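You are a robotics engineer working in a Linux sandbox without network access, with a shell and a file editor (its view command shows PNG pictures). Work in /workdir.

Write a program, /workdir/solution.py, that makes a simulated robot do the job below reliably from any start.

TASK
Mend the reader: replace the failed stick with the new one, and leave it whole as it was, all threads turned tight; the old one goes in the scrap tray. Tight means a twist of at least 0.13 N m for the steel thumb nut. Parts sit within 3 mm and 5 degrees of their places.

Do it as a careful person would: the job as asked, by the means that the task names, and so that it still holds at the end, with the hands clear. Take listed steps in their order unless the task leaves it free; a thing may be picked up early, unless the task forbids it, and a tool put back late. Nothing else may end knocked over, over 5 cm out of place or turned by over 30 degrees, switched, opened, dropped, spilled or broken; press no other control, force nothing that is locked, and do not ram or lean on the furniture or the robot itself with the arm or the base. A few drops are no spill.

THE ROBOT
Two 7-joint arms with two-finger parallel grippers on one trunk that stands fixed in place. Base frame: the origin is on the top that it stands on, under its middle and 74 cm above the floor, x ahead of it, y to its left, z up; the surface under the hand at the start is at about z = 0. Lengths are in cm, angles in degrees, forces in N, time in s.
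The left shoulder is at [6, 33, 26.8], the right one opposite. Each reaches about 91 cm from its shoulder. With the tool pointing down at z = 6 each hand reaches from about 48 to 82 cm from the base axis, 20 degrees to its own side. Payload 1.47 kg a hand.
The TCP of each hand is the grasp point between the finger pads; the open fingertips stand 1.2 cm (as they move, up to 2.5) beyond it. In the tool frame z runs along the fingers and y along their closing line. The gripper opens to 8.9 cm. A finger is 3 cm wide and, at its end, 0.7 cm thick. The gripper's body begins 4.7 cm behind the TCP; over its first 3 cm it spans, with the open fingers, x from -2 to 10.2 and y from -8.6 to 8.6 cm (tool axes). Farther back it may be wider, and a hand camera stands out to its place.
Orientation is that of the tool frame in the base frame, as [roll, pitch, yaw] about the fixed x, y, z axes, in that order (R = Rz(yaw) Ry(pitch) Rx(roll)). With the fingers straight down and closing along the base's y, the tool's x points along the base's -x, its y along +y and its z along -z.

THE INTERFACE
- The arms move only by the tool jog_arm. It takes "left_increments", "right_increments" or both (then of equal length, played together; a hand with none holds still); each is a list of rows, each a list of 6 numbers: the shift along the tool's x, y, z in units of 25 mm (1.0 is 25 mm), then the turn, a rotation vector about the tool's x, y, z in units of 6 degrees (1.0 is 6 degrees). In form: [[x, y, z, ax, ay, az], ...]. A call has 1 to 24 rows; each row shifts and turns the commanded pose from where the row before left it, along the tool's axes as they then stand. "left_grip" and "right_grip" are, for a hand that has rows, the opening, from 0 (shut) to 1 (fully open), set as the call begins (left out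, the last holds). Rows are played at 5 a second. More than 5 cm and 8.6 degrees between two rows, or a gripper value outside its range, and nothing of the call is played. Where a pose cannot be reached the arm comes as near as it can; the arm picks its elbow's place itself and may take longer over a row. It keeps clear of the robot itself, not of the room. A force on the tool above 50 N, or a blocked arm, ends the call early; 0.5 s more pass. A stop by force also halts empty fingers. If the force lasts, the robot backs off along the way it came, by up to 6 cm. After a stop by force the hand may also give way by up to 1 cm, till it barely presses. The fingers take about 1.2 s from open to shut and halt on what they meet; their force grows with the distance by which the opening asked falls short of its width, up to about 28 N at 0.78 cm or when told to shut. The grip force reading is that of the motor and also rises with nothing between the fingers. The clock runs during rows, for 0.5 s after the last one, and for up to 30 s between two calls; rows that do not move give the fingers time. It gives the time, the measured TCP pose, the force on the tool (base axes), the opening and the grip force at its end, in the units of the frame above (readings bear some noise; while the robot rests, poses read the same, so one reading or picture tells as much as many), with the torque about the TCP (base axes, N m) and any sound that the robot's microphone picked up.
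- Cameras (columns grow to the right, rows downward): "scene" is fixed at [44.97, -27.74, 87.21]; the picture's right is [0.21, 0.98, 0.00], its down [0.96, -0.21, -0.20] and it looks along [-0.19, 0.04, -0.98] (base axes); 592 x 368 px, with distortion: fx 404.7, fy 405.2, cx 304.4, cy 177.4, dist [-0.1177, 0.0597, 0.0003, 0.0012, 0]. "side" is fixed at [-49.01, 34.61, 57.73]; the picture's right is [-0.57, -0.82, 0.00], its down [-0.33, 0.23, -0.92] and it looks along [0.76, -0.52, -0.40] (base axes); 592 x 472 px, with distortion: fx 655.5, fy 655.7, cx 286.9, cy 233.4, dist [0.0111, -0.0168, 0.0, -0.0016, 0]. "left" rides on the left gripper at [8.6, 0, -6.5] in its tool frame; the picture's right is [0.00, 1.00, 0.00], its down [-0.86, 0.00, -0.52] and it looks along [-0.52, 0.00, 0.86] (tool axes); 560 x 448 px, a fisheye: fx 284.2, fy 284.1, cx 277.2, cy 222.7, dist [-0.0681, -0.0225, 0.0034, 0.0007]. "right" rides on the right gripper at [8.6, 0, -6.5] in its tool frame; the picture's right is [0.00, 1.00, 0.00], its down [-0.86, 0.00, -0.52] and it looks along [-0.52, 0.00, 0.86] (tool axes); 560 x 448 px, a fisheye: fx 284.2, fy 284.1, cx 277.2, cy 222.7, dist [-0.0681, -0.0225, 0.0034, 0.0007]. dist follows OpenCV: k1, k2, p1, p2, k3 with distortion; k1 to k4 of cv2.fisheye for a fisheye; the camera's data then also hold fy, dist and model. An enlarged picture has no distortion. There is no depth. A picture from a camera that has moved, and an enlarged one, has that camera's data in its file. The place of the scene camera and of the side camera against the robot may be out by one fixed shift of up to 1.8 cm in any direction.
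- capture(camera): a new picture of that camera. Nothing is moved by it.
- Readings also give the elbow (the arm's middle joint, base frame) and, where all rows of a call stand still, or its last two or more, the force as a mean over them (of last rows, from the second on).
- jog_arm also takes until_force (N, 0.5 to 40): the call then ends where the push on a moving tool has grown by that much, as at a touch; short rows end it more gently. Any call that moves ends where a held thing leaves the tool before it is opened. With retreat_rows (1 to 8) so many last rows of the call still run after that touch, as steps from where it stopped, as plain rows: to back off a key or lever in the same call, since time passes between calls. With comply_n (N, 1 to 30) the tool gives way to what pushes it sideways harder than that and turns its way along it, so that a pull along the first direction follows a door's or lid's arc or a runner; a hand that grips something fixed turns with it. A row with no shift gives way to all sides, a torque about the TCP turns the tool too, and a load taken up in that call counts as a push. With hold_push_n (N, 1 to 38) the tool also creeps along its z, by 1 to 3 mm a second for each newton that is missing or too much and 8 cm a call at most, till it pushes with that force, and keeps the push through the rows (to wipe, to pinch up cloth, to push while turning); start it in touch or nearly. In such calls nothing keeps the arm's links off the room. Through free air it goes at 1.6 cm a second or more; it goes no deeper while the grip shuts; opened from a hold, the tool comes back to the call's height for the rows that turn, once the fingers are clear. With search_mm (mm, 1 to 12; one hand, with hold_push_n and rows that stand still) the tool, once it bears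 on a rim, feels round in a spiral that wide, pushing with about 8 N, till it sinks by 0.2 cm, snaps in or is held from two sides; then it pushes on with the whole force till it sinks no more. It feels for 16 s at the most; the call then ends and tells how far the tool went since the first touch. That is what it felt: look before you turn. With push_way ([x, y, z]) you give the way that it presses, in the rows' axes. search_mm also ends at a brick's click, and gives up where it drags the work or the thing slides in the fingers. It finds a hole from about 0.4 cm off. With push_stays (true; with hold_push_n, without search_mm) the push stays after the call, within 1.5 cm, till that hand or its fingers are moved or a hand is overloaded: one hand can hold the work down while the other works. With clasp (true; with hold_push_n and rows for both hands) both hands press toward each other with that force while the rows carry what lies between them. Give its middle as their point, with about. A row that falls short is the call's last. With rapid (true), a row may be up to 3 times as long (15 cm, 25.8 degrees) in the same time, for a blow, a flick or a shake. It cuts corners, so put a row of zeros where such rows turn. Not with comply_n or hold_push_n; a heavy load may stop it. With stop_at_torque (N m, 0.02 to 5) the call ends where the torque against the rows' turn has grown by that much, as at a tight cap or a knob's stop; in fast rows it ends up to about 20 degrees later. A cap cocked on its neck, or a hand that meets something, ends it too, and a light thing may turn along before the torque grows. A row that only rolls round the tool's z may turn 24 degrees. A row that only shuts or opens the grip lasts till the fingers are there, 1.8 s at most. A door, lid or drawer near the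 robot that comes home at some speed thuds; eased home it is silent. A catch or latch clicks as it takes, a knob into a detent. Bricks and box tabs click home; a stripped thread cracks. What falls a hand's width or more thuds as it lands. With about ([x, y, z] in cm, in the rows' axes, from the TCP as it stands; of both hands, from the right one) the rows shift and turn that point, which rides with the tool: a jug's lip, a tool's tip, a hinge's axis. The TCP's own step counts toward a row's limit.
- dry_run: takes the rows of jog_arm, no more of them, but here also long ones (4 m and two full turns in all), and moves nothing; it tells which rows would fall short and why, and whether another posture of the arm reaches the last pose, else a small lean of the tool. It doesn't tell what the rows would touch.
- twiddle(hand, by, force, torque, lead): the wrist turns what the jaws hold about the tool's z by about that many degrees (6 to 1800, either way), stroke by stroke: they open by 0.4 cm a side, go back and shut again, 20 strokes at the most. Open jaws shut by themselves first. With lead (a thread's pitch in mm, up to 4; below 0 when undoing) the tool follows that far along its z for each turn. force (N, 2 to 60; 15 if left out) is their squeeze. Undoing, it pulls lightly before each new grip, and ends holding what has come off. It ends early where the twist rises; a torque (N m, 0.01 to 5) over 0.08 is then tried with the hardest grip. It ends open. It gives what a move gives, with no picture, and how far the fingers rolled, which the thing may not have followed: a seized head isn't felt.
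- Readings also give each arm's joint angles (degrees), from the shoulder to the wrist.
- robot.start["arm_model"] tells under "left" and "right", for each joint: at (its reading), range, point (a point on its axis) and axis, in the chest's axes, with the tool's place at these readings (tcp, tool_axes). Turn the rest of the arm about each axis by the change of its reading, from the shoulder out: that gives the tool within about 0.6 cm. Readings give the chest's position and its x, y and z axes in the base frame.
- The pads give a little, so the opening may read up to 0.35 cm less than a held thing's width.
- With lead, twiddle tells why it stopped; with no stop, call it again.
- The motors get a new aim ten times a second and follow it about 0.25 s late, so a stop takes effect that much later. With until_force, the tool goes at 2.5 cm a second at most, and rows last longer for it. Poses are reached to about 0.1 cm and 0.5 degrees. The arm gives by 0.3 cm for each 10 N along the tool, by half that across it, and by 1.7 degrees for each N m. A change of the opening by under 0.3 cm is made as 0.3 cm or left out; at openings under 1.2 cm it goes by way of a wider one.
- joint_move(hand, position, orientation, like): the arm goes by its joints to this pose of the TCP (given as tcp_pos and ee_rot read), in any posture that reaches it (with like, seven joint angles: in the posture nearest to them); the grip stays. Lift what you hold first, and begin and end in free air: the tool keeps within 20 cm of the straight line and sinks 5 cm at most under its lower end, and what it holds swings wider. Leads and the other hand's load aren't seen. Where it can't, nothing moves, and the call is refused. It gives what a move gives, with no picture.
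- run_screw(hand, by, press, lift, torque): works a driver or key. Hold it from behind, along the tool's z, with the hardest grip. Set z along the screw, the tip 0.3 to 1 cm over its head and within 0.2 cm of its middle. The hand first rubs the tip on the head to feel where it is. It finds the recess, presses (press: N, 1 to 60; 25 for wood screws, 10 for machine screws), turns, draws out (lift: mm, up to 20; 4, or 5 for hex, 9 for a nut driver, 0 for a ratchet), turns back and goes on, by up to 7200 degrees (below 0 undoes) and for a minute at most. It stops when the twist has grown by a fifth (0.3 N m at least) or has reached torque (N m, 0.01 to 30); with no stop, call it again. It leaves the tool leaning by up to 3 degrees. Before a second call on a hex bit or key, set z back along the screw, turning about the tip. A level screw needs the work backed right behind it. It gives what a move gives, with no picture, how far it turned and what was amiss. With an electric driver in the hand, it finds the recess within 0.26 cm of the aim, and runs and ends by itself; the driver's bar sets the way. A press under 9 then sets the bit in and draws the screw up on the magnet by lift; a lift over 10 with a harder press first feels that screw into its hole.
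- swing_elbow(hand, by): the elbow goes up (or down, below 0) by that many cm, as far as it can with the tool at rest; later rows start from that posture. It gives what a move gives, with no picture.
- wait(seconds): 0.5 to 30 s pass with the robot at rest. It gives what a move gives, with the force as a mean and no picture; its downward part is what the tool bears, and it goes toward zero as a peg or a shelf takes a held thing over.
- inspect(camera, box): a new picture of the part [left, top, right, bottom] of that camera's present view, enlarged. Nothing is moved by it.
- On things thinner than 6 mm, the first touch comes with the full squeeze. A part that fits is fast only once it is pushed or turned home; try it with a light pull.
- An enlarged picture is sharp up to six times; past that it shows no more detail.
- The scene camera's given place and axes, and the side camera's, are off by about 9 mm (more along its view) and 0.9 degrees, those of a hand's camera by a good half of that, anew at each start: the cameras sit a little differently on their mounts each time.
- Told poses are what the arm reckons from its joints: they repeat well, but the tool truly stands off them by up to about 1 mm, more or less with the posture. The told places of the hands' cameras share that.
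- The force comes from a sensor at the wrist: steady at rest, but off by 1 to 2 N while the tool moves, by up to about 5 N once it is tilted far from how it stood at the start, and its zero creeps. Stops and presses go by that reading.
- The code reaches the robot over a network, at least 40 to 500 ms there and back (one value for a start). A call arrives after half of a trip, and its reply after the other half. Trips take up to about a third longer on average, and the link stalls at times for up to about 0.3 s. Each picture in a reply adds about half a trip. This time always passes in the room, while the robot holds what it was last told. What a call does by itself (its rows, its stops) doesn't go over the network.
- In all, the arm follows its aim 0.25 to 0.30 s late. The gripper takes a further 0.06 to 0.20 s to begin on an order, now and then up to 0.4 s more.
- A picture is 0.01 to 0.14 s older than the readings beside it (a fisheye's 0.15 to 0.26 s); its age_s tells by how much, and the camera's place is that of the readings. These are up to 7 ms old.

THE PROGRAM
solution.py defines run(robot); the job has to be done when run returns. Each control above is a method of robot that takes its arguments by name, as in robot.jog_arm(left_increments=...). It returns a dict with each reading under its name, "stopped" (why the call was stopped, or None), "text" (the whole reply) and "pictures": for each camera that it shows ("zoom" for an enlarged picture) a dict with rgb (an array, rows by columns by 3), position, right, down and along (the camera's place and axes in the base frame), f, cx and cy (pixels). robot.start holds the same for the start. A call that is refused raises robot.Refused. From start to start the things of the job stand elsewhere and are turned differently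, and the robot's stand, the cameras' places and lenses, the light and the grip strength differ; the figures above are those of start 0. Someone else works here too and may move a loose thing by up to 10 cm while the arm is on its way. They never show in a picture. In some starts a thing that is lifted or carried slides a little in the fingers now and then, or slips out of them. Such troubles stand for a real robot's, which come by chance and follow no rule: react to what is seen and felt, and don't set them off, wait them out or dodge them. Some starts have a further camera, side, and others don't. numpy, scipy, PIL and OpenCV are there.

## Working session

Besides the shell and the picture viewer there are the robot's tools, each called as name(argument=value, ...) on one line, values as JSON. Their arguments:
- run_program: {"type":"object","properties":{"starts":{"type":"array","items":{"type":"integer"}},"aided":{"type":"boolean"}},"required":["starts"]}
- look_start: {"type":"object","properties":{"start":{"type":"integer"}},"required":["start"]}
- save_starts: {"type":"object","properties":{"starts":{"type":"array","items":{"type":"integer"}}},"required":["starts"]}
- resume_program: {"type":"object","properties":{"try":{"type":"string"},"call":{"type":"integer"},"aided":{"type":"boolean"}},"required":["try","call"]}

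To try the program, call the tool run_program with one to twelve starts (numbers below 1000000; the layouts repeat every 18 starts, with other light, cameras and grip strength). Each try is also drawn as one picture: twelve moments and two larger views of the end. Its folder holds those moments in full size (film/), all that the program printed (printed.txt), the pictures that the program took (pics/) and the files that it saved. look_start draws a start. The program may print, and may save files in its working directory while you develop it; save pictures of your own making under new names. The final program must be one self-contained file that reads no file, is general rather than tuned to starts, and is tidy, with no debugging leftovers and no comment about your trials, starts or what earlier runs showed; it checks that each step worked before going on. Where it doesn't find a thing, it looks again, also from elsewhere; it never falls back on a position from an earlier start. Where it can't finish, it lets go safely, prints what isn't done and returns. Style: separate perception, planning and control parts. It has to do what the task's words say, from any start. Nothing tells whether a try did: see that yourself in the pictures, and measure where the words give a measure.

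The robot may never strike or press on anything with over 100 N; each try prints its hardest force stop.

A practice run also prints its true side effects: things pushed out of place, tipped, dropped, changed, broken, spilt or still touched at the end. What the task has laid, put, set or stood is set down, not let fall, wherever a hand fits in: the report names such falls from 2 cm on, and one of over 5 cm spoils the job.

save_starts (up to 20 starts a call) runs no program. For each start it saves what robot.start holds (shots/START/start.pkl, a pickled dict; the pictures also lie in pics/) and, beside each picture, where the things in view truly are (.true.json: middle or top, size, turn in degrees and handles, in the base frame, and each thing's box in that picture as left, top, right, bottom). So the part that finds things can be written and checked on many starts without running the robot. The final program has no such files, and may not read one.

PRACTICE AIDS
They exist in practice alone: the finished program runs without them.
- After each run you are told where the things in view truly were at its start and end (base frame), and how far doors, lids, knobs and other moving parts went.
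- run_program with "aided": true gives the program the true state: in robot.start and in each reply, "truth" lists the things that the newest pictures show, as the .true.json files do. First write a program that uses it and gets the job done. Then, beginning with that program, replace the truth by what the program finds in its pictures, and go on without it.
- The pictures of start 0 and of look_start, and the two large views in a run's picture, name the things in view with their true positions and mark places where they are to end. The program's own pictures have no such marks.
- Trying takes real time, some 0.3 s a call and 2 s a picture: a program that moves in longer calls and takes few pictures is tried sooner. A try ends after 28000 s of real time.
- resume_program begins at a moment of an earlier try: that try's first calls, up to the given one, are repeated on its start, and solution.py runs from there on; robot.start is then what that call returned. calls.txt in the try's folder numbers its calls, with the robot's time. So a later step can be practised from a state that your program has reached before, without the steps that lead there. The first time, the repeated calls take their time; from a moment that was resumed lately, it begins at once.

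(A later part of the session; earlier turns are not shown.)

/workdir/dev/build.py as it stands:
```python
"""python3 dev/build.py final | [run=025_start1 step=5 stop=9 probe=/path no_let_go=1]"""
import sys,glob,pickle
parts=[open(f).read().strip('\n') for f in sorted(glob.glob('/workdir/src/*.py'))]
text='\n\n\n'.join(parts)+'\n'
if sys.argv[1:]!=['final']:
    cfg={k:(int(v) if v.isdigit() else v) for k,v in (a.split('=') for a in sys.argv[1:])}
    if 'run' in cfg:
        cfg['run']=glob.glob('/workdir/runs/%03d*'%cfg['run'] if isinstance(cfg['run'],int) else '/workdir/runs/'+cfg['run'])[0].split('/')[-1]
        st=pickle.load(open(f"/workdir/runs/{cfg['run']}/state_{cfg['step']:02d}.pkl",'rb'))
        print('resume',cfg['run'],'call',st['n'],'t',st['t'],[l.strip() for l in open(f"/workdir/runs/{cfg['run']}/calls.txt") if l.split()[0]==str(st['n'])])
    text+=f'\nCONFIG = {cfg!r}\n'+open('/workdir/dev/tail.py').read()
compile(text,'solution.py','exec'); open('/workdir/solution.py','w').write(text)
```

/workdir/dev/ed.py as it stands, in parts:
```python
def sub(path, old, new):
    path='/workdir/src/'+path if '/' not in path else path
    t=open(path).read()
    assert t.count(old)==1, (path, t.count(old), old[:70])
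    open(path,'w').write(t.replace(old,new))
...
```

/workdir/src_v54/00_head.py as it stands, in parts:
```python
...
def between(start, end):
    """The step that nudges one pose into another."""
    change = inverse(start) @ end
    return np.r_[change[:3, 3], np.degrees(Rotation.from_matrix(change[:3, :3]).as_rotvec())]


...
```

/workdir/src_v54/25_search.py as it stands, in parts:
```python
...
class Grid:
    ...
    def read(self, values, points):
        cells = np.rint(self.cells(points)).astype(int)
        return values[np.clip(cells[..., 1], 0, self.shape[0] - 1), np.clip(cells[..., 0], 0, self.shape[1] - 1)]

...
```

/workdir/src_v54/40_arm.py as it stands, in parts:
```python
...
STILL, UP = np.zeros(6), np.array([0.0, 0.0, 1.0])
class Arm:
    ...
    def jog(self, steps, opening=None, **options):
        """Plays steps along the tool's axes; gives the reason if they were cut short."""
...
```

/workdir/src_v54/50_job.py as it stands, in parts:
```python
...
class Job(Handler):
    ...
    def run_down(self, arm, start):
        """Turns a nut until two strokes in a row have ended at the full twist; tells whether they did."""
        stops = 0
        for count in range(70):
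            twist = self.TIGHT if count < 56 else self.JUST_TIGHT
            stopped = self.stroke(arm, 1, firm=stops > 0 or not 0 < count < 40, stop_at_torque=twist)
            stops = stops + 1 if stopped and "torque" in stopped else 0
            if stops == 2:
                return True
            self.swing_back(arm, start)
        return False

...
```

```bash
cd /workdir && python3 - <<'E'
exec(open('/workdir/dev/ed.py').read())
sub('50_job.py','''            if stops == 2:
                return True
''','''            if stops == 2:      # a stop swings the hand back a little, so a short roll forward comes last
                arm.jog([[0, 0, 0, 0, 0, min(6, 2 * self.SWING - between(start, arm.aim)[5])], STILL])
                return True
''')
E
grep -n "a stop swings" -B3 -A4 src/50_job.py; cat src/00_head.py src/43_scout.py
```

```text
157-            twist = self.TIGHT if count < 56 else self.JUST_TIGHT
158-            stopped = self.stroke(arm, 1, firm=stops > 0 or not 0 < count < 40, stop_at_torque=twist)
159-            stops = stops + 1 if stopped and "torque" in stopped else 0
160:            if stops == 2:      # a stop swings the hand back a little, so a short roll forward comes last
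161-                arm.jog([[0, 0, 0, 0, 0, min(6, 2 * self.SWING - between(start, arm.aim)[5])], STILL])
162-                return True
163-            self.swing_back(arm, start)
164-        return False
"""Mends the M.2 stick reader: takes it apart, swaps the stick and builds it up again.

Lengths are in cm, angles in degrees, forces in N.  Poses are 4 x 4 matrices in the
robot's base frame.  The file has five parts: geometry, part models, perception,
planning and control; the job itself is at the end.
"""
import collections
import contextlib
import copy
import functools
import itertools

import cv2
import numpy as np
from scipy.spatial.transform import Rotation

HANDS = ("left", "right")


class Failure(Exception):
    """A step did not work."""


class Unreachable(Failure):
    """No hand gets to a pose."""


class Dropped(Failure):
    """A part has left the fingers, or the place where it was put."""


def other_hand(hand):
    return HANDS[hand == "left"]


# ======================================================================================
# Geometry
# ======================================================================================

def shift(x=0.0, y=0.0, z=0.0):
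    pose = np.eye(4)
    pose[:3, 3] = x, y, z
    return pose


def turn(x=0.0, y=0.0, z=0.0):
    """The pose of a rotation vector given in degrees."""
    pose = np.eye(4)
    pose[:3, :3] = Rotation.from_rotvec(np.radians([x, y, z])).as_matrix()
    return pose


def flat(x, y, z, yaw):
    return shift(x, y, z) @ turn(z=yaw)


def nudge(pose, step):
    """The pose moved by [x, y, z, ax, ay, az] along and about its own axes."""
    return pose @ shift(*step[:3]) @ turn(*step[3:])


def inverse(pose):
    back = np.eye(4)
    back[:3, :3] = pose[:3, :3].T
    back[:3, 3] = -pose[:3, :3].T @ pose[:3, 3]
    return back


def between(start, end):
    """The step that nudges one pose into another."""
    change = inverse(start) @ end
    return np.r_[change[:3, 3], np.degrees(Rotation.from_matrix(change[:3, :3]).as_rotvec())]


def apart(first, second):
    """Distance and angle between two poses."""
    step = between(first, second)
    return np.linalg.norm(step[:3]), np.linalg.norm(step[3:])


def carry(pose, points):
    return np.asarray(points, float) @ pose[:3, :3].T + pose[:3, 3]


def place_of(pose):
    return pose[:3, 3].copy()


def yaw_of(pose):
    return np.degrees(np.arctan2(pose[1, 0], pose[0, 0]))


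def lean_of(pose):
    """Angle between the pose's z and the vertical."""
    return np.degrees(np.arccos(np.clip(pose[2, 2], -1, 1)))


def levelled(pose):
    """The pose set upright on the table."""
    return flat(*place_of(pose)[:2], 0, yaw_of(pose))


def raised(pose, height):
    return shift(z=height) @ pose


def wrap(angle):
    return (angle + 180) % 360 - 180


def unit(vectors):
    return vectors / np.maximum(np.linalg.norm(vectors, axis=-1, keepdims=True), 1e-9)


def pointing_down(azimuth, tilt=0.0):
    """A tool with its camera toward the azimuth; tilt > 0 leans the wrist to that side."""
    return turn(z=azimuth) @ turn(y=tilt) @ turn(x=180)


def rectangle(x0, x1, half):
    return np.array([[x0, -half], [x1, -half], [x1, half], [x0, half]], float)


def polygon(x, y, radius, sides=16, phase=0.0):
    angles = np.radians(phase) + np.arange(sides) * 2 * np.pi / sides
    return np.c_[x + radius * np.cos(angles), y + radius * np.sin(angles)]


class Solid:
    """A convex body, as the half spaces normal . point <= offset."""

    def __init__(self, normals, offsets):
        self.normals, self.offsets = normals, offsets

    @classmethod
    def prism(cls, outline, bottom, top):
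        sides = np.roll(outline, -1, 0) - outline
        normals = unit(np.c_[sides[:, 1], -sides[:, 0], np.zeros(len(sides))])
        offsets = (normals[:, :2] * outline).sum(1)
        return cls(np.vstack([normals, [0, 0, 1], [0, 0, -1]]), np.r_[offsets, top, -bottom])

    @classmethod
    def box(cls, x, y, z):
        return cls(np.vstack([np.eye(3), -np.eye(3)]),
                   np.array([x[1], y[1], z[1], -x[0], -y[0], -z[0]], float))

    def moved(self, pose):
        normals = self.normals @ pose[:3, :3].T
        return Solid(normals, self.offsets + normals @ pose[:3, 3])

    def grown(self, margin):
        return Solid(self.normals, self.offsets + margin)

    def distance(self, points):
        """A lower bound of each point's distance; below 0 inside."""
        return (points @ self.normals.T - self.offsets).max(-1)

    def hides(self, points, eye):
        """Whether the body lies between each point and the eye."""
        near = points @ self.normals.T - self.offsets + 0.004
        far = self.normals @ eye - self.offsets + 0.004
        slope = far - near
        crossing = -near / np.where(np.abs(slope) < 1e-9, 1e-9, slope)
        enters = np.where(slope < 0, crossing, 0).max(1)
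        leaves = np.where(slope >= 0, crossing, 1).min(1)
        return np.maximum(enters, 0) < np.minimum(leaves, 1)


class Ball:
    def __init__(self, middle, radius):
        self.middle, self.radius = middle, radius

    def hides(self, points, eye):
        """Whether the ball lies on the line from each point to the eye."""
        toward = self.middle - eye
        return unit(points - eye) @ toward > np.sqrt(max(toward @ toward - self.radius ** 2, 0))


class Scout(Mover):
    """Looks for things, moving the cameras where it must."""

    SURE, CLEAR = 0.52, 0.74    # the ratings from which a thing counts as seen, and as seen beyond doubt
    READER_SLACK = (0, 0, 0.15, 0.3, 0.3, 0)

    def __init__(self, robot):
        super().__init__(robot)
        self.overhead = Camera(robot, "scene", doubt=3.0)
        self.overhead_pose = self.overhead.first.pose
        self.parking = Parking(self.arms, self.world, self.floor)
        self.fallen = {}    # the parts that lie anyhow, each with the views that showed it

    def view(self, arm, points=None):
        """A view from a hand, or from the overhead camera if there is no arm."""
        if arm is None:
            spheres = np.vstack([MAST[:-1]] + [each.chain.body(each.joints) for each in self.arms.values()])
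            return self.overhead.view(self.overhead_pose, [Ball(ball[:3], ball[3] + 1.5) for ball in spheres], points)
        other = self.arms[other_hand(arm.name)]
        screens = [solid.grown(0.15) for solid in hand_solids(arm.pose, arm.opening)[:8]]
        if not other.at_rest:
            screens += [solid.grown(0.3) for solid in hand_solids(other.pose, other.opening)]
        return arm.camera.view(arm.pose @ arm.mount, screens, points, arm.pose)

    def all_but(self, name):
        """The other things, made a little larger so that none, and so no twin, can be taken for this one."""
        return [solid.grown(0.15) for solid in self.world.solids(without=[name, *self.world.riders(name)])]

    def rate(self, arm, name, guess, focus=None):
        """Looks closely for a thing at about this pose."""
        shape, doubt = self.world.shape(name), (arm.camera if arm else self.overhead).doubt
        view = self.view(arm, frame_of(shape, guess, 1.3) if focus is None else around(focus, 6.5, 4.2, 1))
        slack = self.READER_SLACK if name == "reader" and arm else STILL
        ray = place_of(guess) - view.eye
        step = min(0.03 * np.linalg.norm(ray), 1.8)
        count = round(0.7 * doubt / step)
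        if doubt:
            slack = (0, 0, 0.8 * step, 1, 1, 0)
        return best_of(identify(view, shape, shift(*k * step * unit(ray)) @ guess, self.all_but(name), slack)
                       for k in range(-count, count + 1))

    def sightings(self, arm, name, middle, reach):
        """Searches a whole picture for a thing and rates the likeliest places."""
        shape = self.world.shape(name)
        for _, guess in search(self.view(arm), shape, middle, reach):
            if self.world.knows(name):      # of the ways round that look alike, it is the nearest
                change = wrap(yaw_of(self.world.pose(name)) - yaw_of(guess))
                guess = guess @ turn(z=180 * (abs(change) > 90) if shape.repeat else change)
            yield self.rate(arm, name, guess)

    def note(self, name, sightings):
        """Takes the first clear sighting, or else the best one if that is good enough; gives its rating or 0."""
        best = Sighting(0.0, None)
        for sighting in sightings:
            best = best_of([best, sighting])
            if best.rating > self.CLEAR:
                break
        if best.rating < self.SURE:
            return 0.0
        self.world.put(name, best.pose)
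        return best.rating

    def spot(self, arm, name, middle, reach):
        return self.note(name, self.sightings(arm, name, middle, reach))

    def tour(self, places, height):
        """Brings an empty hand over each of the places that one can reach; yields its arm and the place."""
        for place in places:
            with contextlib.suppress(Unreachable):
                yield self.hover_over(place, height), place

    def find(self, arm, name):
        """Looks for a thing that is not where it was: nearby, from higher up, then all over the table."""
        last = self.world.pose(name)
        for height in (14, 22, 30):
            if arm.pose[2, 3] < height:
                arm.glide([lifted(arm.pose, height)])
            if self.spot(arm, name, place_of(last), 14):
                return
        if name in GRASPS and not arm.load:
            raise Dropped(f"the {name} is not where it was")
        self.discover(name)

    def discover(self, name):
        """Searches the table about the reader: from above, then with the hands where that left doubt."""
        self.clear_view()
        middle = place_of(self.world.pose("reader")) if self.world.knows("reader") else np.array([28.0, -14.0, 0.0])
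        rating = self.spot(None, name, middle, 40)
        if rating < self.CLEAR:
            places = ([place_of(self.world.pose(name))] if rating else []) + self.floor.least_known(middle)
            if not any(self.spot(arm, name, place, 18) for arm, place in self.tour(places, 27)):
                raise Failure(f"the {name} is nowhere to be seen")
        self.world.put(name, levelled(self.world.pose(name)))

    def locate(self, arm, name, focus=None):
        """Notes where a thing, with all that rides on it, is now; true if about where it was thought."""
        name = self.world.root(name)
        before = self.world.pose(name)
        if name in self.fallen:     # two views agree on it already, and glare may pale it in this one
            if not self.follow_fallen(arm, name, [before], self.fallen[name][:2], 0.55 * self.SURE):
                raise Dropped(f"the {name} is not where it fell")
        else:
            rating, pose = self.rate(arm, name, levelled(before), focus)
            here = Sighting(rating * (1.25 if near(name, before, pose, 0.6, 3) else 1), pose)   # it is likely there
            if not self.note(name, itertools.chain([here], self.sightings(arm, name, place_of(before), 12))):
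                self.find(arm, name)
                return False
        return near(name, before, self.world.pose(name), 1.3, 8)

    def refit(self, arm, name, spans, *wider):
        """Looks how a part sits in its place or in the fingers; tells whether it was seen there.

        spans: how far to search.
        wider: further searches, each as its middle, its spans and the margin by which its fit has to be better.
        """
        guess, others = self.world.pose(name), self.world.solids(without=[name])
        shape = FALLEN_SHAPES[name] if name in self.fallen else SHAPES[name]
        view = self.view(arm, frame_of(shape, guess, 0.7))
        slack, best = (0.03, 0.03, 0.03, 0.3, 0.3, 0.3 * bool(shape.repeat)), Sighting(0.0, None)
        for middle, each, margin in ((STILL, spans, 1), *wider):
            if best.rating * margin < 1:
                rating, pose = best_fit(view, shape, nudge(guess, middle), each, slack, others)
                best = best_of([best, Sighting(rating / margin * (rating > self.SURE), pose)])
        if best.rating:
            self.world.move(name, best.pose)
        return bool(best.rating)

    def candidates(self, arm, name, middle):
        """The three likeliest spots where a part may lie anyhow, each as its sightings and the close view."""
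        shape, whole, spots = FALLEN_SHAPES[name], self.view(arm), []
        tops = self.floor.grid.grown(self.floor.terrain(self.world, without=[name]), shape.radius + 1)
        height_at = functools.partial(self.floor.grid.read, tops)
        for rough in distinct(whole, shape, search_fallen(whole, name, middle, 11, height_at, 4)):
            view = self.view(arm, frame_of(shape, rough, 2.2))
            sightings = best_first(fit_fallen([view], shape, guess, self.all_but(name), self.planner.random)
                                   for guess in [rough] + search_fallen(view, name, place_of(rough), 2.5, height_at, 1))
            if sightings[0].rating > self.SURE:
                spots.append((sightings, view))
        return sorted(spots, key=lambda spot: -spot[0][0].rating)[:3]

    def follow_fallen(self, arm, name, guesses, views, enough):
        """Adds a view to the earlier ones of a fallen part; notes the part if they all agree, and tells so."""
        shape = FALLEN_SHAPES[name]
        views = [*views, self.view(arm, frame_of(shape, guesses[0], 2.2))]
        rating, pose = best_of(fit_fallen(views, shape, guess, self.all_but(name), self.planner.random)
                               for guess in guesses)
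        if rating > enough:
            self.world.put(name, pose)
            self.fallen[name] = views
        return rating > enough

    def second_look(self, name, sightings, view):
        """Looks at such a spot from other sides; tells whether the part is there."""
        guesses = [sighting.pose for sighting in sightings]
        for side, enough in ((1, self.CLEAR), (-1, (self.CLEAR + self.SURE) / 2), (1.6, self.SURE)):
            with contextlib.suppress(Unreachable):
                arm = self.hover_over(place_of(guesses[0]), 12, yaw_of(view.tool) + side * np.array([70, 100, 130]))
                if self.follow_fallen(arm, name, guesses, [view], enough):
                    return True
        return False

    def find_fallen(self, name):
        """Looks for a part that lies anyhow, from all sides and then farther off, until two views agree on it."""
        world, last = self.world, self.world.pose(name)
        for arm in self.arms.values():
            if arm.pose[2, 3] < 13:
                arm.glide([lifted(arm.pose, 13)], 1.5)
        offsets = np.vstack([[0, 0], polygon(0, 0, 6, 3), polygon(0, 0, 16, 6), polygon(0, 0, 30, 10)])
        if not any(self.second_look(name, *spot) for arm, place in self.tour(last[:2, 3] + offsets, 16)
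                   for spot in self.candidates(arm, name, place)):
            raise Failure(f"the {name} is nowhere to be seen")
        if name in NUTS and world.pose(name)[:3, 2] @ last[:3, 2] < -0.5:      # its two faces look alike
            self.turn_over(name)
        if self.parking.lies_free(name):
            world.put(name, levelled(world.pose(name)))
            del self.fallen[name]

    def turn_over(self, nut):
        """Notes that a nut is the other way up than was thought."""
        self.world.move(nut, self.world.pose(nut) @ aslant(nut, 180))

    def map_table(self):
        self.clear_view()
        self.floor.forget()
        self.floor.update(self.view(None), self.world)

    def map_round(self, name):
        """Looks with a hand at the table round a part, where the robot hides it from the overhead camera."""
        place, reader = place_of(self.world.pose(name)), place_of(self.world.pose("reader"))
        for share in (0.3, 0, 0.6):
            if self.floor.unseen_round(place, 8).any():
                for arm, _ in self.tour([place + share * (reader - place)], 24):
                    self.floor.update(self.view(arm), self.world, self.floor.unseen_round(place, 16))

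    def align_overhead(self):
        """Corrects the overhead camera's place by the reader, which the hands have measured."""
        self.clear_view()
        measured = self.world.pose("reader")
        if self.spot(None, "reader", place_of(measured), 6):
            seen = flat(*place_of(self.world.pose("reader")), yaw_of(self.world.pose("reader")))
            if near("reader", measured, seen, 6, 3):
                self.overhead_pose, self.overhead.doubt = measured @ inverse(seen) @ self.overhead_pose, 0.0
        self.world.put("reader", measured)

    def calibrate(self, arm):
        """Finds how the hand's camera sits on the hand, from five views of the reader."""
        for _ in range(4):
            stations = self.planner.calibration_poses(arm.name, self.world.pose("reader"))
            self.travel(arm, raised(stations[0], 6), stations[0])
            if not self.spot(arm, "reader", place_of(self.world.pose("reader")), 7):
                self.find(arm, "reader")
                continue
            shape, pose = self.world.shape("reader"), self.world.pose("reader")
            views, poses = [], []
            for station in self.planner.calibration_poses(arm.name, pose):
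                if not self.travel(arm, self.planner.cleared(arm.name, station)):
                    continue
                view = self.view(arm, frame_of(shape, pose, 1.5))
                fit = fit_shape([view], shape, pose, (1.6, 1.6, 1.2, 0, 0, 2.5), (0, 0, 0, 1, 1, 0))
                if fit.found > self.SURE:
                    views.append(view)
                    poses.append(fit.pose)
                    pose = flat(*place_of(fit.pose), yaw_of(fit.pose))
            if len(views) >= 4:
                mount, pose, miss = fit_mount(views, shape, poses, arm.mount)
                if miss < 0.9:
                    arm.mount, arm.camera.doubt = mount, 0.0
                    self.world.put("reader", pose)
                    return
        raise Failure(f"the {arm.name} camera could not be calibrated")
```

```bash
cd /workdir && python3 dev/undefined.py && rm -rf src_v55 && cp -r src src_v55 && python3 dev/build.py stop=99 && df -h . | tail -1
```

```text
undefined {}
attrs set()
unused []
long lines []
/dev/vda        252G   22G   60G  27% /
```

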